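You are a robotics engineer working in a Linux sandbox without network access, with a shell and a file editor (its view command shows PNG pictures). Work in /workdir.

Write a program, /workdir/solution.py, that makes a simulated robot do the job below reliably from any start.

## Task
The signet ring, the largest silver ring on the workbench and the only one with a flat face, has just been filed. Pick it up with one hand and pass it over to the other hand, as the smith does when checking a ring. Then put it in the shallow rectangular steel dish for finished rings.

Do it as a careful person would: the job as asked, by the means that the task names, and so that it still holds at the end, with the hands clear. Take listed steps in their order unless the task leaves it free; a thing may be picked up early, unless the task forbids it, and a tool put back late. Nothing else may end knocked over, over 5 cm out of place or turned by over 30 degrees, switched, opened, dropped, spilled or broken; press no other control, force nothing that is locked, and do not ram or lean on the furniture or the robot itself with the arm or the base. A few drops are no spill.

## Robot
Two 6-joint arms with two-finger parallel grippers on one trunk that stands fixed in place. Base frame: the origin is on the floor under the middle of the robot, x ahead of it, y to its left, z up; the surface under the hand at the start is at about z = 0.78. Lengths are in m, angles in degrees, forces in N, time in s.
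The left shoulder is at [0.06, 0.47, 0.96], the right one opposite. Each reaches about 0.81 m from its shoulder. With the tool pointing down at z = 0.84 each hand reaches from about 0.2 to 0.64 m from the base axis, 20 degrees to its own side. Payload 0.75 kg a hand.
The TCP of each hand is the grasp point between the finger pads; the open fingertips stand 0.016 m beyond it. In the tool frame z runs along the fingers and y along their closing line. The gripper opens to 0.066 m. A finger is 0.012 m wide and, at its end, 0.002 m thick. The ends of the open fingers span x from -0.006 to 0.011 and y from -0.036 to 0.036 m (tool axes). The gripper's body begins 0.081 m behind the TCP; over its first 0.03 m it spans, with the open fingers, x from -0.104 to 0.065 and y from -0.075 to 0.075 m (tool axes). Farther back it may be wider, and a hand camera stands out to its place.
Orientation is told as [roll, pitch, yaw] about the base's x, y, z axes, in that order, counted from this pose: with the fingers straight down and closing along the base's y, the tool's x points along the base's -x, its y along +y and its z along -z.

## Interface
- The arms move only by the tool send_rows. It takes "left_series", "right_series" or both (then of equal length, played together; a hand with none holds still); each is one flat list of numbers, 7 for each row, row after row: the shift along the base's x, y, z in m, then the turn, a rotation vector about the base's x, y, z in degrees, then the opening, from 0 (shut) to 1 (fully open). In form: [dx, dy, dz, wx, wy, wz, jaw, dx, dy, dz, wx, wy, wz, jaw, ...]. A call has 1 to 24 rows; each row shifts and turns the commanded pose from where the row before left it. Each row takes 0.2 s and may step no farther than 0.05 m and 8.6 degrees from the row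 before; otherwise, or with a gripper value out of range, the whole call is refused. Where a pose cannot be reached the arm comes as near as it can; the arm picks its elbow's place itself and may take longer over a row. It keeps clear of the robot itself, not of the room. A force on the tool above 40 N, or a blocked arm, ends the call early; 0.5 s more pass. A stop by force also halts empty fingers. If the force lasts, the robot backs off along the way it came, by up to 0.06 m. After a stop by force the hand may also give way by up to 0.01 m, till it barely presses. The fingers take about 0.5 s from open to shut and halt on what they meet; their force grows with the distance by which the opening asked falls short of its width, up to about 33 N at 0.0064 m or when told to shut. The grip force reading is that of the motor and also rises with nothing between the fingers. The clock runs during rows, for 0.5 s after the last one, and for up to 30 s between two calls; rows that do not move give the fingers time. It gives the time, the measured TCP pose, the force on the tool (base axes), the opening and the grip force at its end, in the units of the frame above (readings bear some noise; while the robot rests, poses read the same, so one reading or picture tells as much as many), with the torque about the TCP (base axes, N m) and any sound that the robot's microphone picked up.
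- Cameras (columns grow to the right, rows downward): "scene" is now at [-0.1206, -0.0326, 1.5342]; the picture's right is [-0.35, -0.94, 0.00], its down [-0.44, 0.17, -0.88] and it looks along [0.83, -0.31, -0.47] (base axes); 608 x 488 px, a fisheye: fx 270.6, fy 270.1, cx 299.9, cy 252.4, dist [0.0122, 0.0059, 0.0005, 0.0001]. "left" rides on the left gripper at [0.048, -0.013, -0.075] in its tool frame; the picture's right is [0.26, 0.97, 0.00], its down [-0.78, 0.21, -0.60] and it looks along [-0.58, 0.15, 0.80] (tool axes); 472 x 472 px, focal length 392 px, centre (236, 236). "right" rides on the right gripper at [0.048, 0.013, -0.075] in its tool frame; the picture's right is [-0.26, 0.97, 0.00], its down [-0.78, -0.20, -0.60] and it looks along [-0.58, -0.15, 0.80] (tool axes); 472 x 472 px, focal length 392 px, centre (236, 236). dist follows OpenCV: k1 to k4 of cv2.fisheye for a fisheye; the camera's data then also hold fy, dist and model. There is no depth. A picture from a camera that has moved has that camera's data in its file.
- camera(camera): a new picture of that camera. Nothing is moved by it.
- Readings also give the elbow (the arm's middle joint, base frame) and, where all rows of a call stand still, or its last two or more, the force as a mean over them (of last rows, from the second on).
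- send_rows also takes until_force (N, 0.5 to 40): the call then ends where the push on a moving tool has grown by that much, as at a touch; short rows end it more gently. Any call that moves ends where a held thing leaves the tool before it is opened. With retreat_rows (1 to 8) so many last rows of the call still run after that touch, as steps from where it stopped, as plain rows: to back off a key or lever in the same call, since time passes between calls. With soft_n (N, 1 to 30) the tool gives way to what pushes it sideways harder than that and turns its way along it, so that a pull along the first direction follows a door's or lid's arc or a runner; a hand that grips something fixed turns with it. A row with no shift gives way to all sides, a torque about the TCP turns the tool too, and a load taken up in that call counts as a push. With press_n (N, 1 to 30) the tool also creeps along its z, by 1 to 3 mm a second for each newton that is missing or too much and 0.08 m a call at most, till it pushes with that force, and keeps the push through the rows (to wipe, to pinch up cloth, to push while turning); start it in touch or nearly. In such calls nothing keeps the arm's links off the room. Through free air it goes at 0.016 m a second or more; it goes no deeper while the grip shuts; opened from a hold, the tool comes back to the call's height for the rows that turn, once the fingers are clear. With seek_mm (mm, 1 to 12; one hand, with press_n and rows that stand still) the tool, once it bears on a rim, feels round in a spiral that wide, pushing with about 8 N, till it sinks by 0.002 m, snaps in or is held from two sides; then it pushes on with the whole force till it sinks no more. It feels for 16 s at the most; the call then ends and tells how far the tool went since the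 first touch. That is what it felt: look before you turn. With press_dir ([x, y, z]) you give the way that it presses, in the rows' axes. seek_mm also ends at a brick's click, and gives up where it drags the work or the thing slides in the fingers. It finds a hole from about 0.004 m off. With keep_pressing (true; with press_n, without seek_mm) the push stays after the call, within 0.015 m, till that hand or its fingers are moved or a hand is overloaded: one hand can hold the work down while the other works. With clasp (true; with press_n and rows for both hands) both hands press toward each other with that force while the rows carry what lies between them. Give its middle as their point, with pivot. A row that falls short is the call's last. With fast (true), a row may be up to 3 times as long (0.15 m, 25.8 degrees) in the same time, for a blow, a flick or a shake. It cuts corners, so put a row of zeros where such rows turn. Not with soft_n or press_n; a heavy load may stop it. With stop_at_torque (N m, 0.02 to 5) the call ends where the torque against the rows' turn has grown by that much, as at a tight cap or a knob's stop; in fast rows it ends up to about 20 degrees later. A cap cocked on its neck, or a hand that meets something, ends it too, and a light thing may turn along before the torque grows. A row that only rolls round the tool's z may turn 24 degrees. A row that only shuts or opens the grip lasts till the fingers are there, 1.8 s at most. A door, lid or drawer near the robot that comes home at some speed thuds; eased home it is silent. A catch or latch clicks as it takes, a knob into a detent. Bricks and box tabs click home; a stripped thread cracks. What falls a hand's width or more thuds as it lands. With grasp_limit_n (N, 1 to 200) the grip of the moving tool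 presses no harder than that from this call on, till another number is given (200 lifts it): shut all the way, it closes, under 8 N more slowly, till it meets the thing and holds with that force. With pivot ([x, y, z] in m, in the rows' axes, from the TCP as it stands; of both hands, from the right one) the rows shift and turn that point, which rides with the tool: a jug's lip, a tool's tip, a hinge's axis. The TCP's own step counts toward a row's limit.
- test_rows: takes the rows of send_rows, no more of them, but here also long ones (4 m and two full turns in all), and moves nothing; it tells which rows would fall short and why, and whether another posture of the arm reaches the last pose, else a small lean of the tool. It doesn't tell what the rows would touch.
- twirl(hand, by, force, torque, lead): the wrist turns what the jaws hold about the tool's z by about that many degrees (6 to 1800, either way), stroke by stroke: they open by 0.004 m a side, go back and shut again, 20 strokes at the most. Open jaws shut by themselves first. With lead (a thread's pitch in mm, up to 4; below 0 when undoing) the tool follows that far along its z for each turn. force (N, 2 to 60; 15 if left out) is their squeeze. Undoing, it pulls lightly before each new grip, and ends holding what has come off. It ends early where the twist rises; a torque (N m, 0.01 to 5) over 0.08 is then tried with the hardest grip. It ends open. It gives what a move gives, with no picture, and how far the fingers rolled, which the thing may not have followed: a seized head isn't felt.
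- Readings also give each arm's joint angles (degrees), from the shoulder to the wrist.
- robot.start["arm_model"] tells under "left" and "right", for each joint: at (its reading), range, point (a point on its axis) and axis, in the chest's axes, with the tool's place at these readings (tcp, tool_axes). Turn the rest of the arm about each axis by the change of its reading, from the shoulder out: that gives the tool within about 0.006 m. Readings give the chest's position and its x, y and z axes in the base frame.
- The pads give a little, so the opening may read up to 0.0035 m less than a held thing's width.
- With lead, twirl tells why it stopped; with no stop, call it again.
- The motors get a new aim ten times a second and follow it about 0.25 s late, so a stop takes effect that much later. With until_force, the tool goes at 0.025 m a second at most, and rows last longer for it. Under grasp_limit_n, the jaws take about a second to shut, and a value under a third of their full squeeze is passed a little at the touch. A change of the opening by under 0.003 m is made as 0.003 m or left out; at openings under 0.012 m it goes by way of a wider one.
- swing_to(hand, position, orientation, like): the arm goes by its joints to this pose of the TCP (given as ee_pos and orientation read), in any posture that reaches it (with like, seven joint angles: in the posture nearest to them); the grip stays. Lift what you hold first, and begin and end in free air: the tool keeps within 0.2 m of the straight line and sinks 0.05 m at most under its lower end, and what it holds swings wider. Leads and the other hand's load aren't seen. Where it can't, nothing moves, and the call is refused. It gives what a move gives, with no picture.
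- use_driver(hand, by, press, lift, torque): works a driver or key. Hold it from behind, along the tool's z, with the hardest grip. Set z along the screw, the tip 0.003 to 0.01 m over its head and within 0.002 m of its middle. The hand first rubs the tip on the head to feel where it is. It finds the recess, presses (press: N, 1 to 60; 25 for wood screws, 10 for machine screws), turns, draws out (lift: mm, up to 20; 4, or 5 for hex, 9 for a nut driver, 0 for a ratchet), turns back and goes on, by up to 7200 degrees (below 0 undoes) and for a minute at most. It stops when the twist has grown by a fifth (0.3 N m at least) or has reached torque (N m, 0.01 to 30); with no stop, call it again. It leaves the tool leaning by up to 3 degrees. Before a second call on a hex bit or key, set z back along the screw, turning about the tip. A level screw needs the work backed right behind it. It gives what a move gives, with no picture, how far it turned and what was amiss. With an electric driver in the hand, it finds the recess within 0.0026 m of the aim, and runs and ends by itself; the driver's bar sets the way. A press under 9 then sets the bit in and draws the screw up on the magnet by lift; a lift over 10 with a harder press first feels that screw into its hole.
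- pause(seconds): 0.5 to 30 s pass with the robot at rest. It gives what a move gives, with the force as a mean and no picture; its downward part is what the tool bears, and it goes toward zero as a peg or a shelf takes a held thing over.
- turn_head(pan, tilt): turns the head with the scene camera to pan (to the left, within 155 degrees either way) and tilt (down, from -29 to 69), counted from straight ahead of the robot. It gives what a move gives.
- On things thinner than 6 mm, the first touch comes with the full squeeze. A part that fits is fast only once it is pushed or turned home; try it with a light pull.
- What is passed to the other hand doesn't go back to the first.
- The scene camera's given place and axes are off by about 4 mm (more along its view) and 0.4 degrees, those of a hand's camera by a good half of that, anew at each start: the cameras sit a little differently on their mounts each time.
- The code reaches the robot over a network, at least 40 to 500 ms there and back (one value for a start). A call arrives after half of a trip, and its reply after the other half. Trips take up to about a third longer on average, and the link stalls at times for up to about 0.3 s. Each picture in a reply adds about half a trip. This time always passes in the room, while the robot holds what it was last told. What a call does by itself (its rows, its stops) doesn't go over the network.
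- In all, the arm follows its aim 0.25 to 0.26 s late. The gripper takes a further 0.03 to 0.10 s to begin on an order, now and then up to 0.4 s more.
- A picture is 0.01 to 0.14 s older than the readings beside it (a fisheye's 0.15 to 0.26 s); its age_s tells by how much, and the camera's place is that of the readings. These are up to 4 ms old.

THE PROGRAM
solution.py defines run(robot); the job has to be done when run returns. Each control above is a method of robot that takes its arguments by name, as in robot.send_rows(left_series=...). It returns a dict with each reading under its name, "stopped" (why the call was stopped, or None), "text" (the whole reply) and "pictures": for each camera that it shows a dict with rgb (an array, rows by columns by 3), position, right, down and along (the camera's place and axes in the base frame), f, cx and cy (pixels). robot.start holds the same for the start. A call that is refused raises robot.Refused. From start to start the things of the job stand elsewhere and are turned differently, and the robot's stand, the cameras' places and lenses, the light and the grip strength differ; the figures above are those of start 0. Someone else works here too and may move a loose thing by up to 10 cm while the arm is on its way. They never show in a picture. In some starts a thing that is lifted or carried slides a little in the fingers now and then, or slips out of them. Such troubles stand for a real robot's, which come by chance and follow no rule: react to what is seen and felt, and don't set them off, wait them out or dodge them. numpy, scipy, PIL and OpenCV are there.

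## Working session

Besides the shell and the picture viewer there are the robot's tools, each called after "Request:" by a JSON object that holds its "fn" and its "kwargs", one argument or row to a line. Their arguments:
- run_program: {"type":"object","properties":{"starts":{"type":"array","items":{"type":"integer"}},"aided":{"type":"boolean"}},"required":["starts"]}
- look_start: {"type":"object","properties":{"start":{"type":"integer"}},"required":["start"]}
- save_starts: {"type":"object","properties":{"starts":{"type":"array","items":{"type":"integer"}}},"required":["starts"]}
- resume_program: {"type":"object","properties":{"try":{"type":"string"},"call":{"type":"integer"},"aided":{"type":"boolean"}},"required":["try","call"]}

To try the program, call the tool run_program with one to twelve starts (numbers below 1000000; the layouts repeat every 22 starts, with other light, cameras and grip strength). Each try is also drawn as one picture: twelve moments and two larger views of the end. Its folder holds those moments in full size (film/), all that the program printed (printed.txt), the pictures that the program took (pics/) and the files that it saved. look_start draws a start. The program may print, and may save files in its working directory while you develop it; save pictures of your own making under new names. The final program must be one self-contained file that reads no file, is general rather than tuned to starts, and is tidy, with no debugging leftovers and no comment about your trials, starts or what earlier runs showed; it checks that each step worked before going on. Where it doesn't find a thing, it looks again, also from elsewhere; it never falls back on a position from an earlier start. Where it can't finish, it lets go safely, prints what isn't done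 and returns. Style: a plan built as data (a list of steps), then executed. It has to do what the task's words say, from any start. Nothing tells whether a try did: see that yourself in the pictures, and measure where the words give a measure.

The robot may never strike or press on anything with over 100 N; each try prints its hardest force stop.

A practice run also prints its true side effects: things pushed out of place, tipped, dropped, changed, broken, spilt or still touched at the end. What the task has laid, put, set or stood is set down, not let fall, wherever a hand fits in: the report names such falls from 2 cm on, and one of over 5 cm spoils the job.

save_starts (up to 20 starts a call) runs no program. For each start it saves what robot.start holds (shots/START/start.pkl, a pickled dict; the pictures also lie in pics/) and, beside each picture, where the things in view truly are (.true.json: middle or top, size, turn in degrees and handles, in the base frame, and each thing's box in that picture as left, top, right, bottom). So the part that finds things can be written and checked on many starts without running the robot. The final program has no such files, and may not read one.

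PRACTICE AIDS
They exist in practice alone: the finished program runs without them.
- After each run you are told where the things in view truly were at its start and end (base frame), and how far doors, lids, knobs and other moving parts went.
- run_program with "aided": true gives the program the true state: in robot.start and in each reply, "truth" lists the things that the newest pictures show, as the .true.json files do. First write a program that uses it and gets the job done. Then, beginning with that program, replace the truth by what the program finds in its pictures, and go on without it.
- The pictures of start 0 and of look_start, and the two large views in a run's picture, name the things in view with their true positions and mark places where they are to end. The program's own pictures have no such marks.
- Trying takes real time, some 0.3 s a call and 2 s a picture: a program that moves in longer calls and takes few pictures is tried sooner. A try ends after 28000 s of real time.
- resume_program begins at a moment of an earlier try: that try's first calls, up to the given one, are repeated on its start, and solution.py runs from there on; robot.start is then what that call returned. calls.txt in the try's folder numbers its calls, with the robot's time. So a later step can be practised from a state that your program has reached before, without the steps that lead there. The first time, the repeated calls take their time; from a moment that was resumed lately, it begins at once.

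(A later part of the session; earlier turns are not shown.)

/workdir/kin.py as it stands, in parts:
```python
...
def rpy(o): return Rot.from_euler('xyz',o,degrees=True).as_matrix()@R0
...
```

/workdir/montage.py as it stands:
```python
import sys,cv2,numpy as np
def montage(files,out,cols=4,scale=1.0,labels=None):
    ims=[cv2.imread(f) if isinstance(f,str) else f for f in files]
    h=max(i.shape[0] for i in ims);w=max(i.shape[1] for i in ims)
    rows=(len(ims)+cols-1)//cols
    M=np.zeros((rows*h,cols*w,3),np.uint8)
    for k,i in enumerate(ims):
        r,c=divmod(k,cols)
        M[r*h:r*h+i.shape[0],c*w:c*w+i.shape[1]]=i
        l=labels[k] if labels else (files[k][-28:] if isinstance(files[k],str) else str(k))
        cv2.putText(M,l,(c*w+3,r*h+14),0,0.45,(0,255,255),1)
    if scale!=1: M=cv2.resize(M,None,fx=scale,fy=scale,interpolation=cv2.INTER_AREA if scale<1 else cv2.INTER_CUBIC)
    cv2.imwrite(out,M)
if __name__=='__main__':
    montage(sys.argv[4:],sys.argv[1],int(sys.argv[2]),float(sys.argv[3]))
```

```bash
cd /workdir; d=($(ls -d runs/* | tail -3)); paste ${d[0]}/out.txt <(cut -c10- ${d[1]}/out.txt) <(cut -c10- ${d[2]}/out.txt)
```

```text
l   1.0 d [ 0.73  1.39 -2.08 -2.37  0.4   2.29]	 [ 0.5   0.1  -0.66 -1.05  0.31  1.  ]	 [ 0.61  1.01 -1.45 -1.8  -0.09  1.62]
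l   0.0 d [ 0.56 -1.16 -0.76 -2.91 -0.44  3.07]	 [ 0.25 -2.3  -0.12 -1.52 -0.    1.72]	 [ 0.34 -1.44 -0.5  -2.61 -0.49  2.4 ]
l  -1.0 d [ 0.37 -1.42 -0.36 -2.74 -0.47  2.9 ]	 [ 0.1  -2.37  0.14 -1.45 -0.08  1.43]	 [ 0.38 -1.79 -0.02 -3.27 -0.43  3.19]
l  -0.5 d [ 0.63 -0.14 -1.65 -2.29  0.54  2.42]	 [ 0.33 -1.09 -0.98 -0.97  0.59  0.84]	 [ 0.51 -0.49 -0.97 -2.22  0.11  2.02]
l   0.0 d [ 0.59  1.07 -1.6  -2.05  0.3   1.84]	 [ 0.37  0.11 -0.99 -1.12  0.47  1.  ]	 [ 0.59  0.5  -0.76 -1.56 -0.06  1.6 ]
l   0.5 d [ 0.59  1.14 -1.82 -2.12  0.37  2.  ]	 [ 0.36  0.26 -0.51 -1.03 -0.01  0.87]	 [ 0.56  0.63 -0.98 -1.79 -0.14  1.6 ]
l   0.6 d [ 0.69  0.99 -1.36 -2.16 -0.14  1.84]	 [ 0.47  0.39 -0.8  -1.49  0.14  1.4 ]	 [ 0.59  0.54 -0.94 -1.53 -0.16  1.35]
l   0.7 d [ 0.74  1.1  -1.63 -2.39  0.39  2.26]	 [ 0.35  0.54 -0.98 -1.18  0.61  0.84]	 [ 0.6   0.71 -1.09 -1.71  0.19  1.69]
l   1.0 d [ 0.7   0.8  -1.02 -1.92 -0.35  2.03]	 [ 0.25  0.31 -0.73 -1.09  0.27  1.08]	 [ 0.59  0.74 -1.14 -2.07 -0.15  1.8 ]
l   0.5 d [ 0.42 -0.41 -0.5  -2.5  -0.45  2.62]	 [ 0.22 -0.87 -0.   -1.66 -0.21  1.39]	 [ 0.29 -0.52  0.14 -2.26 -0.95  2.2 ]
l   0.0 d [ 0.36 -1.45 -0.51 -2.33 -0.28  2.2 ]	 [ 0.21 -2.12 -0.5  -1.39  0.51  1.17]	 [ 0.17 -1.76 -0.11 -2.07 -0.56  2.08]
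l  -0.1 d [ 0.44 -1.56 -0.3  -2.76 -0.52  2.65]	 [ 0.08 -2.19 -0.26 -1.23 -0.09  1.23]	 [ 0.32 -1.79 -0.21 -2.27 -0.27  2.41]
l  -0.2 d [ 0.44 -1.57 -0.16 -2.83 -0.49  2.92]	 [ 0.16 -2.25 -0.19 -1.73  0.04  1.65]	 [ 0.24 -1.8  -0.29 -2.13 -0.11  2.04]
r   1.0 d [ 0.    1.14 -1.24  0.6   2.12 -1.08]	 [-0.13  1.45 -1.47  0.14  2.28 -0.89]	 [-0.15  1.49 -1.39  0.23  2.28 -1.07]
r   0.0 d [-0.36 -1.29 -0.24  0.58  1.54 -0.85]	 [-0.61 -0.75 -0.48 -0.03  2.04 -0.75]	 [-0.52 -0.98 -0.19  0.1   1.74 -0.74]
r  -1.0 d [-0.38 -1.4  -0.04  0.74  1.45 -0.98]	 [-0.45 -0.76 -0.31  0.53  1.84 -1.35]	 [-0.57 -1.06 -0.29  0.02  1.51 -0.91]
r  -0.5 d [-0.07 -0.13 -1.01  0.76  1.72 -1.15]	 [-0.33  0.53 -1.56  0.29  2.64 -1.14]	 [-0.19  0.16 -1.2   0.42  2.27 -1.09]
r   0.0 d [ 0.    1.08 -1.06  1.03  1.85 -1.2 ]	 [-0.2   1.46 -1.65  0.1   2.14 -0.9 ]	 [-0.22  1.45 -1.27  0.56  2.29 -1.29]
r   0.5 d [ 0.03  1.1  -1.33  0.6   1.96 -0.64]	 [-0.18  1.57 -1.69  0.21  2.5  -0.76]	 [-0.09  1.47 -1.51  0.28  2.29 -0.94]
r   0.6 d [-0.02  0.97 -1.06  0.79  1.96 -1.08]	 [-0.13  1.41 -1.41 -0.02  2.19 -0.85]	 [-0.09  1.27 -1.14  0.63  2.21 -1.27]
r   0.7 d [ 0.01  0.86 -0.84  0.84  1.68 -1.15]	 [-0.08  1.4  -1.27  0.49  2.21 -1.06]	 [-0.15  1.32 -1.33  0.4   2.38 -1.03]
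r   1.0 d [-0.06  1.16 -1.33  0.57  2.03 -1.1 ]	 [-0.22  1.68 -1.79  0.06  2.67 -1.03]	 [ 0.01  1.18 -1.25  0.51  2.03 -1.13]
r   0.5 d [-0.26 -0.13 -0.19  0.44  1.17 -0.6 ]	 [-0.58  0.47 -0.65  0.06  2.03 -0.57]	 [-0.51 -0.06 -0.58 -0.5   1.48 -0.29]
r   0.0 d [-0.22 -1.38 -0.17  0.59  1.2  -0.8 ]	 [-0.56 -0.52 -0.66  0.12  1.97 -0.84]	 [-0.41 -1.21 -0.41 -0.16  1.48 -0.65]
r  -0.1 d [-0.35 -1.46 -0.25  0.28  1.17 -0.5 ]	 [-0.64 -0.55 -0.76 -0.25  1.95 -0.39]	 [-0.46 -1.13 -0.4   0.07  1.7  -0.67]
r  -0.2 d [-0.36 -1.47 -0.23  0.48  1.27 -0.78]	 [-0.59 -0.49 -0.68  0.08  2.22 -0.87]	 [-0.46 -0.99 -0.6   0.05  1.57 -0.84]
```

```bash
cd /workdir; python3 -c "
import pickle,cv2,numpy as np
from kin import *
from montage import montage
np.set_printoptions(precision=4,suppress=True,linewidth=200)
for s in (0,1,2,3):
  st=pickle.load(open(f'shots/{s}/start.pkl','rb'))
  for h in ('left','right'):
    R=rpy(st[h+'_orientation']);p=st['pictures'][h]
    print(s,h,R.T@(p['position']-st[h+'_ee_pos']),R.T@p['right'],R.T@p['down'],R.T@p['along'])
L=pickle.load(open('runs/005_start0/log.pkl','rb'))
ims=[];lab=[]
for n,k,r in L:
    if n in('camera:h0.03','camera:j0.5','camera:j0.15'):
        im=r['pictures']['left']['rgb'][100:260,80:400,::-1]
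        im=np.clip((im/255.)**0.6*330,0,255).astype(np.uint8)
        im=cv2.resize(im,None,fx=4,fy=4,interpolation=cv2.INTER_CUBIC)[:480]
        ims.append(im);lab.append(n)
montage(ims,'viz/a.png',1,1,lab)
"
```

```text
0 left [ 0.048  -0.013  -0.0749] [0.2571 0.9664 0.0007] [-0.7762  0.207  -0.5955] [-0.5756  0.1525  0.8034]
0 right [ 0.0485  0.0123 -0.0746] [-0.2548  0.967   0.0015] [-0.7764 -0.2037 -0.5963] [-0.5763 -0.1532  0.8027]
1 left [ 0.0483 -0.0126 -0.075 ] [0.2554 0.9669 0.0003] [-0.7758  0.2052 -0.5967] [-0.577   0.1521  0.8026]
1 right [ 0.0483  0.0134 -0.0746] [-0.2571  0.9663  0.0007] [-0.7764 -0.2061 -0.5956] [-0.5754 -0.1537  0.8033]
2 left [ 0.0475 -0.0123 -0.0749] [0.2561 0.9667 0.0001] [-0.775   0.2054 -0.5977] [-0.5778  0.1529  0.8017]
2 right [ 0.0471  0.0121 -0.075 ] [-0.2551  0.9669  0.0002] [-0.7759 -0.2045 -0.5968] [-0.5769 -0.1524  0.8023]
3 left [ 0.0477 -0.0131 -0.0751] [0.2568 0.9664 0.    ] [-0.7758  0.2061 -0.5965] [-0.5765  0.1532  0.8026]
3 right [ 0.0488  0.0121 -0.0743] [-0.2558  0.9667 -0.0005] [-0.7755 -0.2056 -0.5969] [-0.5771 -0.1525  0.8023]
```

View /workdir/viz/a.png

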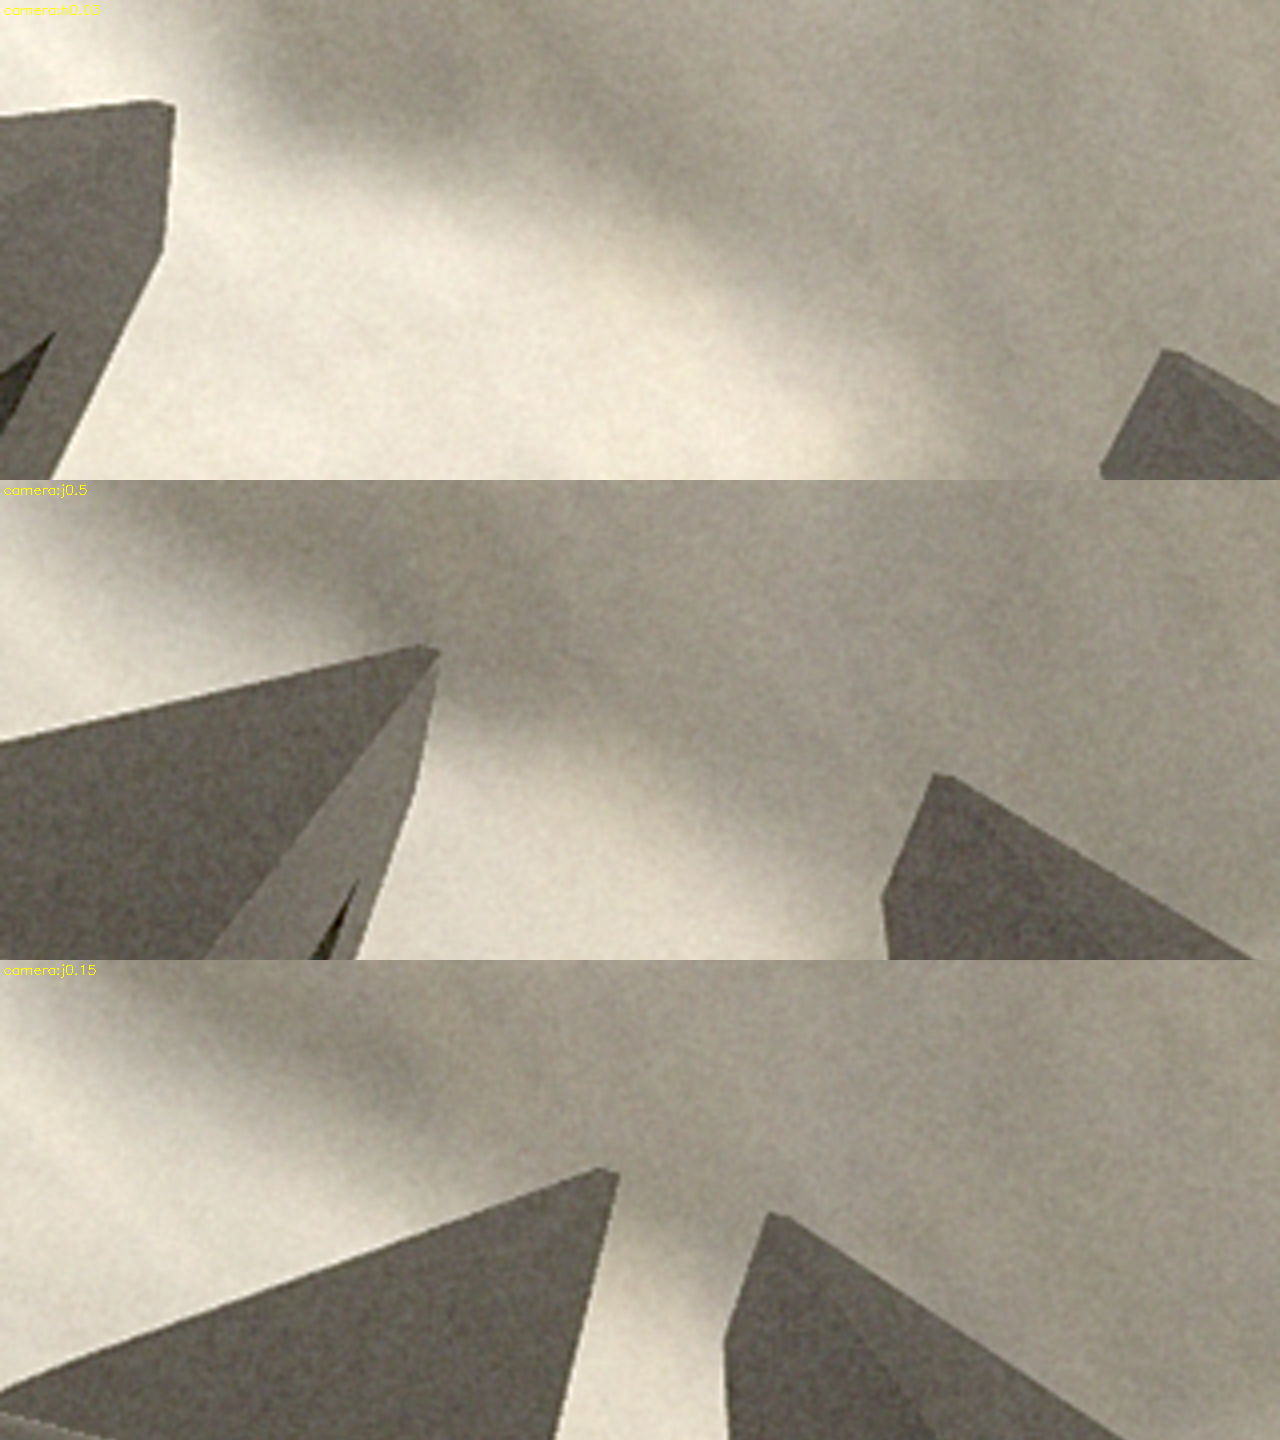

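```bash
cd /workdir; python3 -c "
import numpy as np
from scipy.optimize import least_squares
np.set_printoptions(precision=2,suppress=True,linewidth=200)
C=np.array([0.048,-0.0128,-0.075]);al=np.array([-0.5765,0.1528,0.8027]);al/=np.linalg.norm(al)
ri=np.cross(al,[0,0,-1.]);ri/=np.linalg.norm(ri); ri*=np.sign(ri[1]);dn=np.cross(al,ri);print(ri*100,dn*100, C/np.linalg.norm(C), -C/al)
M=np.array([ri,dn,al])
obs=[(.0659,-1,0,176,106),(.0659,-1,1,163,250),(.0659,1,0,1164,349),(.0659,1,1,1100,468),(.033,-1,0,440,171),(.033,-1,1,414,315),(.033,1,0,935,293),(.033,1,1,882,417),(.0099,-1,0,620,214),(.0099,1,0,770,252),(.0099,1,1,724,380)]
def res(x):
    r=[]
    for w,s,k,X,Y in obs:
        P=np.array([x[2*k],x[4]+s*(w/2+x[5]),x[2*k+1]]);d=M@(P-C)
        r+=[236+392.4*d[0]/d[2]-(80+X/4-.375+.5),236+392.4*d[1]/d[2]-(100+Y/4-.375+.5)]
    return r
s=least_squares(res,[0.005,.016,-.005,.016,0,0]);print(s.x*1e3,s.fun)
"
```

```text
[25.62 96.66  0.  ] [-77.59  20.56 -59.64] [ 0.53 -0.14 -0.83] [0.08 0.08 0.09]
[ 6.46 17.91 -3.64 17.95  2.97  0.05] [ 0.15  0.02 -0.14  0.42  0.03 -0.06 -0.12  0.13  0.41  0.05 -0.27 -1.34  0.26 -0.07  0.04  0.31 -0.06  0.25 -0.21 -0.07 -0.13  0.38]
```

```bash
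cd /workdir; cat > dev/arm.py <<'E'
import cv2
import numpy as np
from scipy.spatial.transform import Rotation

UP = np.array([0.0, 0.0, 1.0])
TOOL_DOWN = np.diag([-1.0, 1.0, -1.0])
FULL_OPENING = 0.066
TIP = np.array([0.0, 0.0, 0.016])        # middle of the fingertips, in the tool frame
JOINTS = [0, 1, 3, 4, 5, 6]              # the third of the seven listed joints is fixed
FRICTION = np.array([0.14, 1.15, 0.48, 0.15, 0.25, 0.15])   # half of each joint's dead band, degrees
ROW_SHIFT, ROW_TURN, ROWS_A_CALL = 0.045, 8.0, 24


def turn(vector):
    """Rotation matrix of a rotation vector in degrees."""
    return Rotation.from_rotvec(vector, degrees=True).as_matrix()


def turn_between(start, end):
    """Rotation vector, in degrees, that takes one set of axes to another."""
    return Rotation.from_matrix(end @ start.T).as_rotvec(degrees=True)


def unit(vector):
    return np.asarray(vector, float) / np.linalg.norm(vector)


class Arm:
    """One arm. Poses are those of the point midway between the fingertips."""

    def __init__(self, robot, side):
        self.robot, self.side = robot, side
        model, chest = robot.start["arm_model"][side], np.array(robot.start["chest position"])
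        self.zero = np.array(model["at"])[JOINTS]
        self.points = np.array(model["point"])[JOINTS] + chest
        self.axes = np.array([unit(model["axis"][j]) for j in JOINTS])
        self.limits = np.array(model["range"])[JOINTS]
        self.tool_axes = Rotation.from_matrix(np.array(model["tool_axes"]).T).as_matrix()
        self.tool_point = np.array(model["tcp"]) + chest + self.tool_axes @ TIP
        self.shoulder = self.points[1]
        self.read(robot.start)
        self.jaw = min(1.0, self.width / FULL_OPENING)
        self.aim = self.joints.copy()
        self.band_middle = np.zeros(6)

    def forward(self, joints):
        """Tip position, tool axes and Jacobian at these joint angles."""
        rotation, shift, axes, points = np.eye(3), np.zeros(3), [], []
        steps = turn(self.axes * (joints - self.zero)[:, None])
        for axis, point, step in zip(self.axes, self.points, steps):
            axes.append(rotation @ axis)
            points.append(rotation @ point + shift)
            shift = shift + rotation @ (point - step @ point)
            rotation = rotation @ step
        tip = rotation @ self.tool_point + shift
        jacobian = np.vstack([np.cross(axes, tip - np.array(points)).T, np.transpose(axes)])
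        return tip, rotation @ self.tool_axes, jacobian

    def inverse(self, position, rotation, seed):
        """Joint angles near the seed that give this pose, or None."""
        joints = np.array(seed, float)
        for _ in range(60):
            tip, axes, jacobian = self.forward(joints)
            error = np.r_[position - tip, np.radians(turn_between(axes, rotation))]
            if np.abs(error).max() < 2e-5:
                return joints
            step = np.linalg.solve(jacobian.T @ jacobian + 1e-6 * np.eye(6), jacobian.T @ error)
            joints += np.degrees(step) / max(1.0, np.abs(step).max() / 0.25)
        return None

    def read(self, reply):
        name = self.side + "_"
        self.rotation = Rotation.from_euler("xyz", reply[name + "orientation"], degrees=True).as_matrix() @ TOOL_DOWN
        self.position = np.array(reply[name + "ee_pos"]) + self.rotation @ TIP
        self.width, self.squeeze = reply[name + "width"], reply[name + "grasp_force"]
        coarse = np.array(reply[name + "joint angles"])[JOINTS]
        tip, _, jacobian = self.forward(coarse)
        self.joints = coarse + np.degrees(np.linalg.pinv(jacobian[:3], 0.05) @ (self.position - tip))

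    def route(self, position, rotation, stride):
        """Joint angles along the straight way to a pose, or None where it leaves the arm's reach."""
        start, axes, _ = self.forward(self.joints)
        twist = turn_between(axes, rotation)
        count = int(max(np.linalg.norm(position - start) / stride, np.linalg.norm(twist) / 6.0)) + 1
        path = [self.joints]
        for part in np.arange(1, count + 1) / count:
            joints = self.inverse(start + part * (position - start), turn(part * twist) @ axes, path[-1])
            if joints is None or np.any(joints < self.limits[:, 0] + 2) or np.any(joints > self.limits[:, 1] - 2):
                return None
            path.append(joints)
        return path

    def play(self, aims, **options):
        """Send the rows that lead the commanded pose through these joint angles. True if all of them ran."""
        rows = []
        for aim in aims:
            (p0, r0, _), (p1, r1, _) = self.forward(self.aim), self.forward(aim)
            shift, twist = (p1 - r1 @ TIP) - (p0 - r0 @ TIP), turn_between(r0, r1)
            count = int(max(np.linalg.norm(shift) / ROW_SHIFT, np.linalg.norm(twist) / ROW_TURN)) + 1
            rows += [[*(shift / count), *(twist / count), self.jaw]] * count
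            self.aim = aim
        for first in range(0, len(rows), ROWS_A_CALL):
            series = [float(x) for row in rows[first:first + ROWS_A_CALL] for x in row]
            reply = self.robot.send_rows(**{self.side + "_series": series}, **options)
            self.read(reply)
            if reply["stopped"] or "out of reach" in reply["text"]:
                self.aim = self.joints + self.band_middle
                return False
        return True

    def move(self, position, rotation, stride=0.03):
        """Go straight to a pose, leading each joint by its friction. True if the whole way was run."""
        path = self.route(np.asarray(position, float), rotation, stride)
        if path is None:
            return False
        lead, anchor, heading, aims = self.aim - self.joints, path[0], np.zeros(6), []
        for before, joints in zip(path, path[1:]):
            going = np.abs(joints - anchor) > 0.04
            heading = np.where(going, np.sign(joints - anchor), heading)
            anchor = np.where(going, joints, anchor)
            wanted = np.where(heading != 0, self.band_middle + heading * FRICTION, lead)
            if np.abs(wanted - lead).max() > 0.5:
                aims.append(before + wanted)
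            lead = wanted
            aims.append(joints + lead)
        if not self.play(aims + aims[-1:]):
            return False
        lead = self.aim - self.joints
        moved = np.where(np.abs(self.joints - path[0]) > 0.1, heading, 0)
        kept = np.clip(self.band_middle, lead - FRICTION, lead + FRICTION)
        self.band_middle = np.where(moved != 0, lead - moved * FRICTION, kept)
        return True

    def settle(self, position, rotation, within=0.0015, stride=0.03, tries=4):
        """Move to a pose and correct until the readings agree with it."""
        for _ in range(tries):
            if not self.move(position, rotation, stride):
                return False
            if np.linalg.norm(self.position - position) < within:
                break
        return True

    def grip(self, opening, **options):
        self.jaw = opening / FULL_OPENING
        self.play([self.aim] * 3, **options)

    def leaning(self, point, tilt):
        """Tool axes that lean by so many degrees from straight down, away from the shoulder toward a point."""
        offset = point - self.shoulder
        return turn(UP * np.degrees(np.arctan2(offset[1], offset[0]))) @ turn([0, -tilt, 0]) @ TOOL_DOWN
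E
cat > dev/logger.py <<'E'


# ---- development wrapper ----
import pickle as _pickle
class _Log:
    def __init__(s,robot):
        s._r=robot; s.start=robot.start; s.Refused=robot.Refused; s.log=[('start',{},robot.start)]; s.tag=''
    def __getattr__(s,name):
        f=getattr(s._r,name)
        def g(**k):
            rep=f(**k); s.log.append((name+':'+s.tag,k,rep)); return rep
        return g
_run=run
def run(robot):
    r=_Log(robot)
    try: _run(r)
    finally: _pickle.dump(r.log,open('log.pkl','wb'))
E
cat > dev/e5.py <<'E'
def run(robot):
    np.set_printoptions(precision=1,suppress=True,linewidth=200)
    L,Rr=Arm(robot,'left'),Arm(robot,'right')
    def truth(rep):
        for t in rep.get('truth',[]):
            if 'signet' in t['name']: return t
    def look(c,tag):
        robot.tag=tag; t=truth(robot.camera(camera=c))
        if t: print('   look',c,tag,t['centre'],t['yaw'],t['tilt'],'inL',L.rotation.T@(t['centre']-L.position)*1e3,'inR',Rr.rotation.T@(t['centre']-Rr.position)*1e3)
        return t
    def go(a,p,R,tag,tries=4,within=0.001,**k):
        robot.tag=tag; es=[]
        for i in range(tries):
            ok=a.move(p,R,**k); es.append(f'{(a.position-p)*1e3}'+('' if ok else ' FAIL'))
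            if np.linalg.norm(a.position-p)<within or not ok: break
        print(tag,a.side,*es,'rot',turn_between(R,a.rotation),'q',a.joints)
    t=truth(robot.start) 
    go(Rr,np.array([0.33,-0.3,1.0]),TOOL_DOWN,'park',tries=1)
    t=t or look('scene','s')
    L.grip(0.05)
    for d in (0.12,0.07,0.07,0.04,0.02):
        P=np.array(t['centre']); R=L.leaning(P,35)
        go(L,P-R[:,2]*d+UP*d*0.2,R,f'h{d}')
        t=look('left',f'h{d}') or look('scene','s') or t
    P=np.array(t['centre'])
    for z in (0.006,0.002,-0.002,-0.006,-0.01):
        go(L,P+UP*z,R,f'z{z}',tries=1,stride=0.005); look('left',f'z{z}')
        if L.position[2]-P[2]-z>0.003: break
    L.grip(0); print('width',L.width,L.squeeze); look('left','shut')
    go(L,P+UP*0.08,R,'up',tries=1); print('width',L.width,L.squeeze); look('left','up')
    H=np.array([0.45,0,0.93])
    # ring axis a along +y, forward f up
    for nm,a,f,sg in (('A',np.array([0,1.,0]),np.array([0,0,-1.]),1),):
        th=np.radians(35)
        z=np.sin(th)*f-np.cos(th)*a; x=-np.cos(th)*f-np.sin(th)*a
        RL=np.column_stack([x,np.cross(z,x),z])
    RL=turn([0,0,-60])@turn([0,-90,0])@TOOL_DOWN
    Rt=RL@R.T
    a=Rt@UP; g=RL[:,1]
    print('a',a,'g',g)
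    go(L,H,RL,'hp'); look('left','hp')
    look('scene','end')
E
cat dev/arm.py dev/e5.py dev/logger.py > solution.py
```

```text
(no output)
```

Request:
{"fn": "run_program", "kwargs": {
  "starts": [14],
  "aided": true
}}

```text
start 14: the program ran to its end; ended at 43 s after 39 calls; force stops 0; side effects: finished signet is still touched; picture: runs/008_start14/film.png
truly, at the start (base frame, m): polished signet ring middle [0.577, 0.125, 0.786], turned -147.0 degrees; steel dish middle [0.599, -0.07, 0.789], turned -5.0 degrees
truly, at the end (base frame, m): polished signet ring middle [0.443, -0.005, 0.925], turned -163.0 degrees; steel dish middle [0.599, -0.07, 0.789], turned -5.0 degrees; pink plastic bowl middle [0.745, -0.135, 0.8], turned 90.0 degrees; borax cake middle [0.745, -0.135, 0.794], turned 90.0 degrees; polishing mop middle [0.73, -0.433, 0.888], turned to -0.0 degrees (shut 0.0, open 360.0)
truly, parts that move: polishing mop turns from 0 (shut) to 360 (open) degrees: -0 at the start, -0 to -0 on the way, -0 at the end; round-nose pliers handle turns from 0 (shut) to 28 (open) degrees: 0 at the start, 0 to 0 on the way, 0 at the end; flat-nose pliers handle turns from 0 (shut) to 28 (open) degrees: 0 at the start, 0 to 0 on the way, 0 at the end; scale tare button slides from 0 (shut) to 2 (open) mm: -0 at the start, -0 to -0 on the way, -0 at the end; tweezers arm turns from 0 (shut) to 4 (open) degrees: 0 at the start, 0 to 0 on the way, 0 at the end
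-7.2 106.5   0.5  80.7  31.6]
h0.12 left [-1.8  2.2 -7. ] [-1.7 -0.4 -0.9] [ 1.  -1.   1.8] [-1.4  1.9 -3.8] rot [0.5 0.4 0. ] q [33.7 20.7 96.4 -0.3 28.5  0.1]
   look left h0.12 [0.577, 0.125, 0.786] -147.0 1 inL [  8.3  -1.2 137.9] inR [-248.4  424.8  217.8]
h0.07 left [-0.2  0.6  0.2] rot [-0.1 -0.1  0. ] q [33.7 29.8 91.6  0.1 23.5 -0.1]
   look left h0.07 [0.577, 0.125, 0.786] -147.0 1 inL [ 7.8 -0.4 81.9] inR [-248.4  424.8  217.8]
h0.07 left [-0.4 -1.3 -1. ] [0.2 0.1 1.7] [-0.2 -0.5 -1.2] [-0.5 -0.4 -0.9] rot [-0.2 -0.4 -0. ] q [33.8 29.9 91.8 -0.4 22.9  0.3]
   look left h0.07 [0.577, 0.125, 0.786] -147.0 1 inL [ 7.9  0.5 80.8] inR [-248.4  424.8  217.8]
h0.04 left [ 3.2 -0.2  3.2] [-1.4  0.2 -0.9] [ 1.5 -1.4  1.2] [-1.6  1.  -2.4] rot [-0.   0.3  0.4] q [33.8 35.9 87.8 -0.4 21.5  0.7]
   look left h0.04 [0.577, 0.125, 0.786] -147.0 1 inL [ 1.5 -0.  45.7] inR [-248.4  424.8  217.8]
h0.02 left [-0.4  0.1 -0.1] rot [ 0.1  0.1 -0.3] q [33.7 39.9 84.3  0.5 21.  -0.8]
   look left h0.02 [0.577, 0.125, 0.786] -147.0 1 inL [ 1.9  0.2 23.4] inR [-248.4  424.8  217.8]
z0.006 left [-0.6 -0.7  1.1] rot [-0.3 -0.2  0.3] q [33.8 43.2 81.  -0.2 20.5  0.6]
   look left z0.006 [0.577, 0.125, 0.786] -147.0 1 inL [4.  1.  5.9] inR [-248.4  424.8  217.8]
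z0.002 left [-0.2 -0.3 -0.9] rot [-0.1  0.1 -0.3] q [33.6 44.  80.7  1.1 20.3 -1.3]
   look left z0.002 [0.577, 0.125, 0.786] -147.0 1 inL [0.6 0.3 0.9] inR [-248.4  424.8  217.8]
z-0.002 left [ 0.9 -0.1  2.2] rot [ 0.4 -0.4  0.4] q [33.9 44.2 80.5 -2.2 20.3  2.2]
   look left z-0.002 [0.577, 0.125, 0.786] -147.0 1 inL [ 0.8 -0.5 -0.3] inR [-248.4  424.8  217.8]
z-0.006 left [ 2.  -1.3  5.8] rot [-0.3 -0.5 -0.3] q [33.6 44.4 80.5  0.8 19.6 -1.1]
   look left z-0.006 [0.577, 0.125, 0.786] -147.0 1 inL [ 1.8 -0.  -1.6] inR [-248.4  424.8  217.8]
width 0.0248 25.4
   look left shut [0.572, 0.117, 0.786] -149.0 1 inL [ 2.1 -4.  -2.1] inR [-243.4  416.8  217.7]
up left [-0.3  1.7 -7.3] rot [0.5 0.8 0.6] q [33.7 36.9 78.1 -0.7 30.9  1. ]
width 0.0248 26.3
   look left up [0.573, 0.126, 0.859] -148.0 2 inL [ 2.1 -2.6 -1.8] inR [-244.1  426.4  144.8]
a [-0.4  0.7  0.6] g [0.9 0.5 0. ]
hp left [-6.3 -5.4  1.8] [-1.1 -0.8 -0.5] [-0.1  0.2  1.3] [ 2.  -0.1 -0.9] rot [ 0.1 -0.   0.4] q [  45.1   35.3  108.1  162.1   54.6 -169.6]
   look left hp [0.443, -0.005, 0.925] -163.0 53 inL [  4.1 -10.2  -0.3] inR [-113.9  296.    78.1]
   look scene end [0.443, -0.005, 0.925] -163.0 53 inL [  4.1 -10.2  -0.3] inR [-113.9  296.    78.1]
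```

```bash
cd /workdir; d=$(ls -d runs/* | tail -1); cat $d/printed.txt | tr -s ' '; python3 montage.py viz/a.png 4 0.8 $(ls $d/pics/*_left.png | sed -n '2,30p')
```

```text
park right [-0.7 -1.7 0.9] rot [ 0.5 0.2 -0. ] q [ 31.7 -7.2 106.5 0.5 80.7 31.6]
h0.12 left [-1.8 2.2 -7. ] [-1.7 -0.4 -0.9] [ 1. -1. 1.8] [-1.4 1.9 -3.8] rot [0.5 0.4 0. ] q [33.7 20.7 96.4 -0.3 28.5 0.1]
 look left h0.12 [0.577, 0.125, 0.786] -147.0 1 inL [ 8.3 -1.2 137.9] inR [-248.4 424.8 217.8]
h0.07 left [-0.2 0.6 0.2] rot [-0.1 -0.1 0. ] q [33.7 29.8 91.6 0.1 23.5 -0.1]
 look left h0.07 [0.577, 0.125, 0.786] -147.0 1 inL [ 7.8 -0.4 81.9] inR [-248.4 424.8 217.8]
h0.07 left [-0.4 -1.3 -1. ] [0.2 0.1 1.7] [-0.2 -0.5 -1.2] [-0.5 -0.4 -0.9] rot [-0.2 -0.4 -0. ] q [33.8 29.9 91.8 -0.4 22.9 0.3]
 look left h0.07 [0.577, 0.125, 0.786] -147.0 1 inL [ 7.9 0.5 80.8] inR [-248.4 424.8 217.8]
h0.04 left [ 3.2 -0.2 3.2] [-1.4 0.2 -0.9] [ 1.5 -1.4 1.2] [-1.6 1. -2.4] rot [-0. 0.3 0.4] q [33.8 35.9 87.8 -0.4 21.5 0.7]
 look left h0.04 [0.577, 0.125, 0.786] -147.0 1 inL [ 1.5 -0. 45.7] inR [-248.4 424.8 217.8]
h0.02 left [-0.4 0.1 -0.1] rot [ 0.1 0.1 -0.3] q [33.7 39.9 84.3 0.5 21. -0.8]
 look left h0.02 [0.577, 0.125, 0.786] -147.0 1 inL [ 1.9 0.2 23.4] inR [-248.4 424.8 217.8]
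z0.006 left [-0.6 -0.7 1.1] rot [-0.3 -0.2 0.3] q [33.8 43.2 81. -0.2 20.5 0.6]
 look left z0.006 [0.577, 0.125, 0.786] -147.0 1 inL [4. 1. 5.9] inR [-248.4 424.8 217.8]
z0.002 left [-0.2 -0.3 -0.9] rot [-0.1 0.1 -0.3] q [33.6 44. 80.7 1.1 20.3 -1.3]
 look left z0.002 [0.577, 0.125, 0.786] -147.0 1 inL [0.6 0.3 0.9] inR [-248.4 424.8 217.8]
z-0.002 left [ 0.9 -0.1 2.2] rot [ 0.4 -0.4 0.4] q [33.9 44.2 80.5 -2.2 20.3 2.2]
 look left z-0.002 [0.577, 0.125, 0.786] -147.0 1 inL [ 0.8 -0.5 -0.3] inR [-248.4 424.8 217.8]
z-0.006 left [ 2. -1.3 5.8] rot [-0.3 -0.5 -0.3] q [33.6 44.4 80.5 0.8 19.6 -1.1]
 look left z-0.006 [0.577, 0.125, 0.786] -147.0 1 inL [ 1.8 -0. -1.6] inR [-248.4 424.8 217.8]
width 0.0248 25.4
 look left shut [0.572, 0.117, 0.786] -149.0 1 inL [ 2.1 -4. -2.1] inR [-243.4 416.8 217.7]
up left [-0.3 1.7 -7.3] rot [0.5 0.8 0.6] q [33.7 36.9 78.1 -0.7 30.9 1. ]
width 0.0248 26.3
 look left up [0.573, 0.126, 0.859] -148.0 2 inL [ 2.1 -2.6 -1.8] inR [-244.1 426.4 144.8]
a [-0.4 0.7 0.6] g [0.9 0.5 0. ]
hp left [-6.3 -5.4 1.8] [-1.1 -0.8 -0.5] [-0.1 0.2 1.3] [ 2. -0.1 -0.9] rot [ 0.1 -0. 0.4] q [ 45.1 35.3 108.1 162.1 54.6 -169.6]
 look left hp [0.443, -0.005, 0.925] -163.0 53 inL [ 4.1 -10.2 -0.3] inR [-113.9 296. 78.1]
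 look scene end [0.443, -0.005, 0.925] -163.0 53 inL [ 4.1 -10.2 -0.3] inR [-113.9 296. 78.1]
```

View /workdir/viz/a.png

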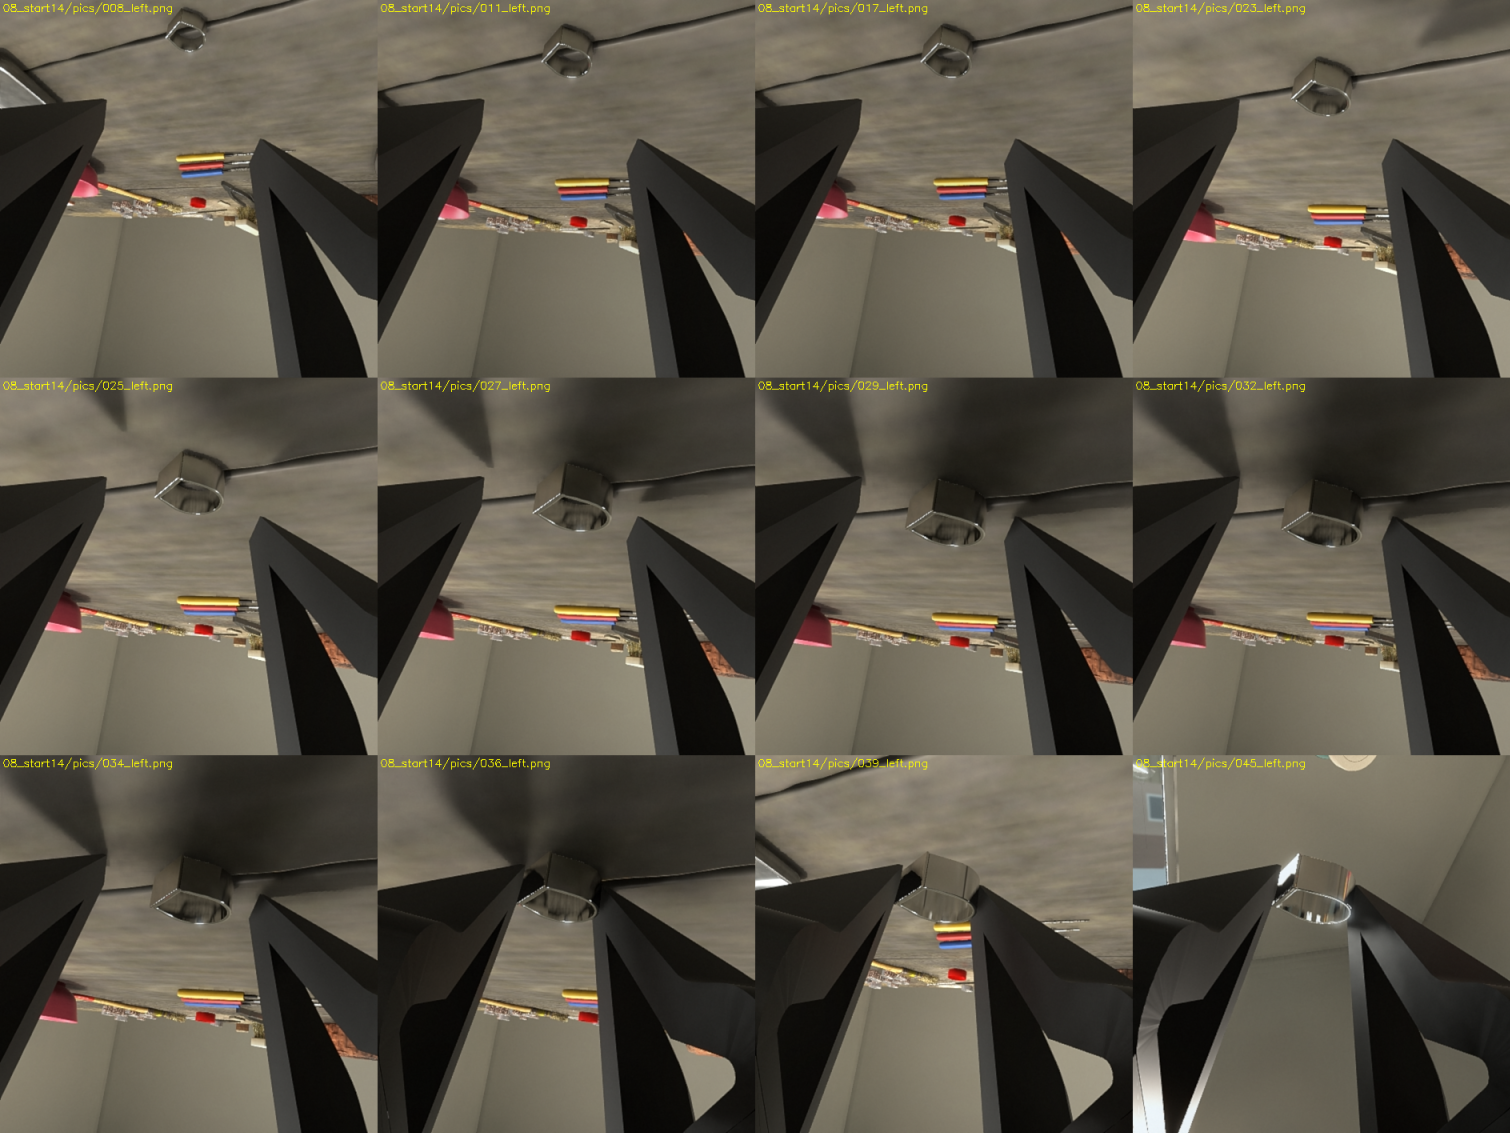

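```bash
cd /workdir; cat > dev/k1.py <<'E'
import sys,pickle; sys.path.insert(0,'dev')
from arm import *
np.set_printoptions(precision=0,suppress=True,linewidth=200)
class Rb: start=pickle.load(open('shots/0/start.pkl','rb'))
L,R=Arm(Rb,'left'),Arm(Rb,'right')
def frames(th,rho,top,share=0.5):
    # ring frame at handover
    f0=turn([0,rho,0])@np.array([1.,0,0]); a0=np.array([0,1.,0])
    b=np.radians(th*share)
    a=np.cos(b)*a0+np.sin(b)*f0; f=np.cos(b)*f0-np.sin(b)*a0
    t=np.radians(th)
    z=np.sin(t)*f-np.cos(t)*a; x=-np.cos(t)*f-np.sin(t)*a
    RL=np.column_stack([x,np.cross(z,x),z])
    xr=np.cross(f,a)*top
    return RL,np.column_stack([xr,np.cross(a,xr),a])
if __name__=='__main__':
  for H in ([0.42,0,0.92],[0.47,0.0,0.92]):
    H=np.array(H)
    for rho,top in ((0,1),(0,-1),(45,1),(90,1)):
        RL,RR=frames(35,rho,top)
        out=f'{H*100} rho {rho} top {top} '
        for P in ([0.44,0.0,0.9],[0.64,0.12,0.9],[0.5,0.17,0.9]):
            P=np.array(P); L.read(Rb.start); L.joints=L.route(P,L.leaning(P,35),0.03)[-1]
            p=L.route(H,RL,0.03); out+=' None' if p is None else f' min5 {np.abs(np.array(p)[:,4]).min():.0f}'
        out+=f' L {p[-1] if p else None}'
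        R.read(Rb.start); p=R.route(H,RR,0.03); out+=' None' if p is None else f' R {p[-1]} min5 {np.abs(np.array(p)[:,4]).min():.0f}'
        if p:
            R.joints=p[-1]
            for P in ([0.6,-0.24,0.88],[0.6,-0.02,0.88]):
                P=np.array(P);p=R.route(P,R.leaning(P,38),0.03); out+=' None' if p is None else f' ->{p[-1][3:]} min5 {np.abs(np.array(p)[:,4]).min():.0f}'
        print(out)
E
python3 dev/k1.py
```

```text
[42.  0. 92.] rho 0 top 1  min5 25 min5 31 min5 23 L [ 42.  36. 109. 144.  61. -71.] R [ 42.  36. 109. 144.  61.  19.] min5 53 ->[-0. 23. -0.] min5 23 ->[-0. 43. -0.] min5 43
[42.  0. 92.] rho 0 top -1  min5 25 min5 31 min5 23 L [ 42.  36. 109. 144.  61. -71.] R [  42.   36.  109.  144.   61. -161.] min5 3 ->[-0. 23. -0.] min5 9 ->[-0. 43. -0.] min5 12
[42.  0. 92.] rho 45 top 1  min5 33 min5 41 min5 25 L [ 40.  31. 106. 126.  47. -12.] R [ 40.  31. 106. 126.  47.  78.] min5 47 None None
[42.  0. 92.] rho 90 top 1  min5 33 min5 46 min5 25 L [ 36.  34.  96. 100.  51.  53.] R [ 36.  34.  96. 100.  51. 143.] min5 51 None None
[47.  0. 92.] rho 0 top 1  min5 27 min5 34 min5 24 L [ 37.  41.  99. 137.  58. -64.] R [ 37.  41.  99. 137.  58.  26.] min5 54 ->[-0. 23. -0.] min5 23 ->[ 0. 43. -0.] min5 43
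[47.  0. 92.] rho 0 top -1  min5 27 min5 34 min5 24 L [ 37.  41.  99. 137.  58. -64.] R [  37.   41.   99.  137.   58. -154.] min5 6 ->[-0. 23. -0.] min5 10 ->[-0. 43. -0.] min5 13
[47.  0. 92.] rho 45 top 1  min5 33 min5 43 min5 25 L [ 36.  37.  95. 117.  47.  -4.] R [ 36.  36.  95. 117.  47.  86.] min5 47 None None
[47.  0. 92.] rho 90 top 1  min5 33 min5 46 min5 25 L [33. 40. 84. 93. 53. 60.] R [ 33.  40.  84.  93.  53. 150.] min5 53 None None
```

```bash
cd /workdir; sed -i 's/FRICTION = np.array(\[0.14, 1.15, 0.48, 0.15, 0.25, 0.15\])/FRICTION = np.array([0.12, 1.05, 0.38, 0.1, 0.2, 0.1])/' dev/arm.py
cat > dev/e6.py <<'E'
def frames(th):
    b=np.radians(th/2)
    a=np.array([np.sin(b),np.cos(b),0]); f=np.array([np.cos(b),-np.sin(b),0])
    t=np.radians(th)
    z=np.sin(t)*f-np.cos(t)*a; x=-np.cos(t)*f-np.sin(t)*a
    xr=np.cross(f,a)
    return np.column_stack([x,np.cross(z,x),z]),np.column_stack([xr,np.cross(a,xr),a])
def run(robot):
    np.set_printoptions(precision=1,suppress=True,linewidth=200)
    L,Rr=Arm(robot,'left'),Arm(robot,'right')
    known={}
    def truth(rep):
        for t in rep.get('truth',[]): known[t['name']]=t
        return known.get('polished signet ring')
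    def look(c,tag):
        robot.tag=tag; t=truth(robot.camera(camera=c))
        if t: open('o.txt','a').write(f"   look {c} {tag} {t['centre']} {t['yaw']} {t['tilt']} inL {L.rotation.T@(t['centre']-L.position)*1e3} inR {Rr.rotation.T@(t['centre']-Rr.position)*1e3}\n")
        return t
    def go(a,p,R,tag,tries=3,within=0.0015,**k):
        robot.tag=tag; es=[]
        for i in range(tries):
            ok=a.move(p,R,**k); es.append(f'{(a.position-p)*1e3}'+('' if ok else ' FAIL'))
            if np.linalg.norm(a.position-p)<within or not ok: break
        open('o.txt','a').write(f"{tag} {a.side} {' '.join(es)} w {a.width}\n")
    truth(robot.start)
    L.jaw=Rr.jaw=0.05/0.066
    go(Rr,np.array([0.33,-0.38,0.99]),TOOL_DOWN,'park',tries=1)
    go(L,np.array([0.33,0.35,0.99]),TOOL_DOWN,'park',tries=1)
    robot.turn_head(pan=0,tilt=45)
    look('left','park');look('right','park');t=look('scene','park')
    for d in (0.11,0.06,0.025):
        for k in range(3):
            P=np.array(t['centre']); r=np.linalg.norm((P-L.shoulder)[:2]); tilt=float(np.clip(25+(r-0.64)/0.07*17,25,48)); R=L.leaning(P,tilt)
            go(L,P-R[:,2]*d,R,f'h{d}')
            t=look('left',f'h{d}')
            if np.linalg.norm(t['centre']-P)<0.003: break
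    P=np.array(t['centre'])
    for z in (0.003,-0.002,-0.006,-0.01,-0.014):
        go(L,P+UP*z+R[:,2]*[1,1,0]*0.003,R,f'z{z}',tries=1,stride=0.005)
        if z==0.003: look('left',f'z{z}')
        if L.position[2]-P[2]-z>0.003: break
    L.grip(0)
    go(L,P+UP*0.1,R,'up',tries=1); look('left','up')
    H=np.array([0.42,0,0.93])
    RL,RR=frames(tilt)
    go(L,H,RL,'hp',tries=2)
    Rr.jaw=0.045/0.066
    for d in (0.08,0.05,0.025):
        go(Rr,H-RR[:,2]*d,RR,f'r{d}'); t=look('right',f'r{d}')
    look('left','r')
    go(Rr,H-RR[:,2]*0.1,RR,'back',tries=1)
    Rr.jaw=0.024/0.066
    D=np.array(known['steel dish']['centre']); R=Rr.leaning(D,38)
    for d in (0.14,0.07):
        go(Rr,D-R[:,2]*d,R,f'd{d}',tries=1); look('right',f'd{d}')
E
cat dev/arm.py dev/e6.py dev/logger.py > solution.py
```

```text
(no output)
```

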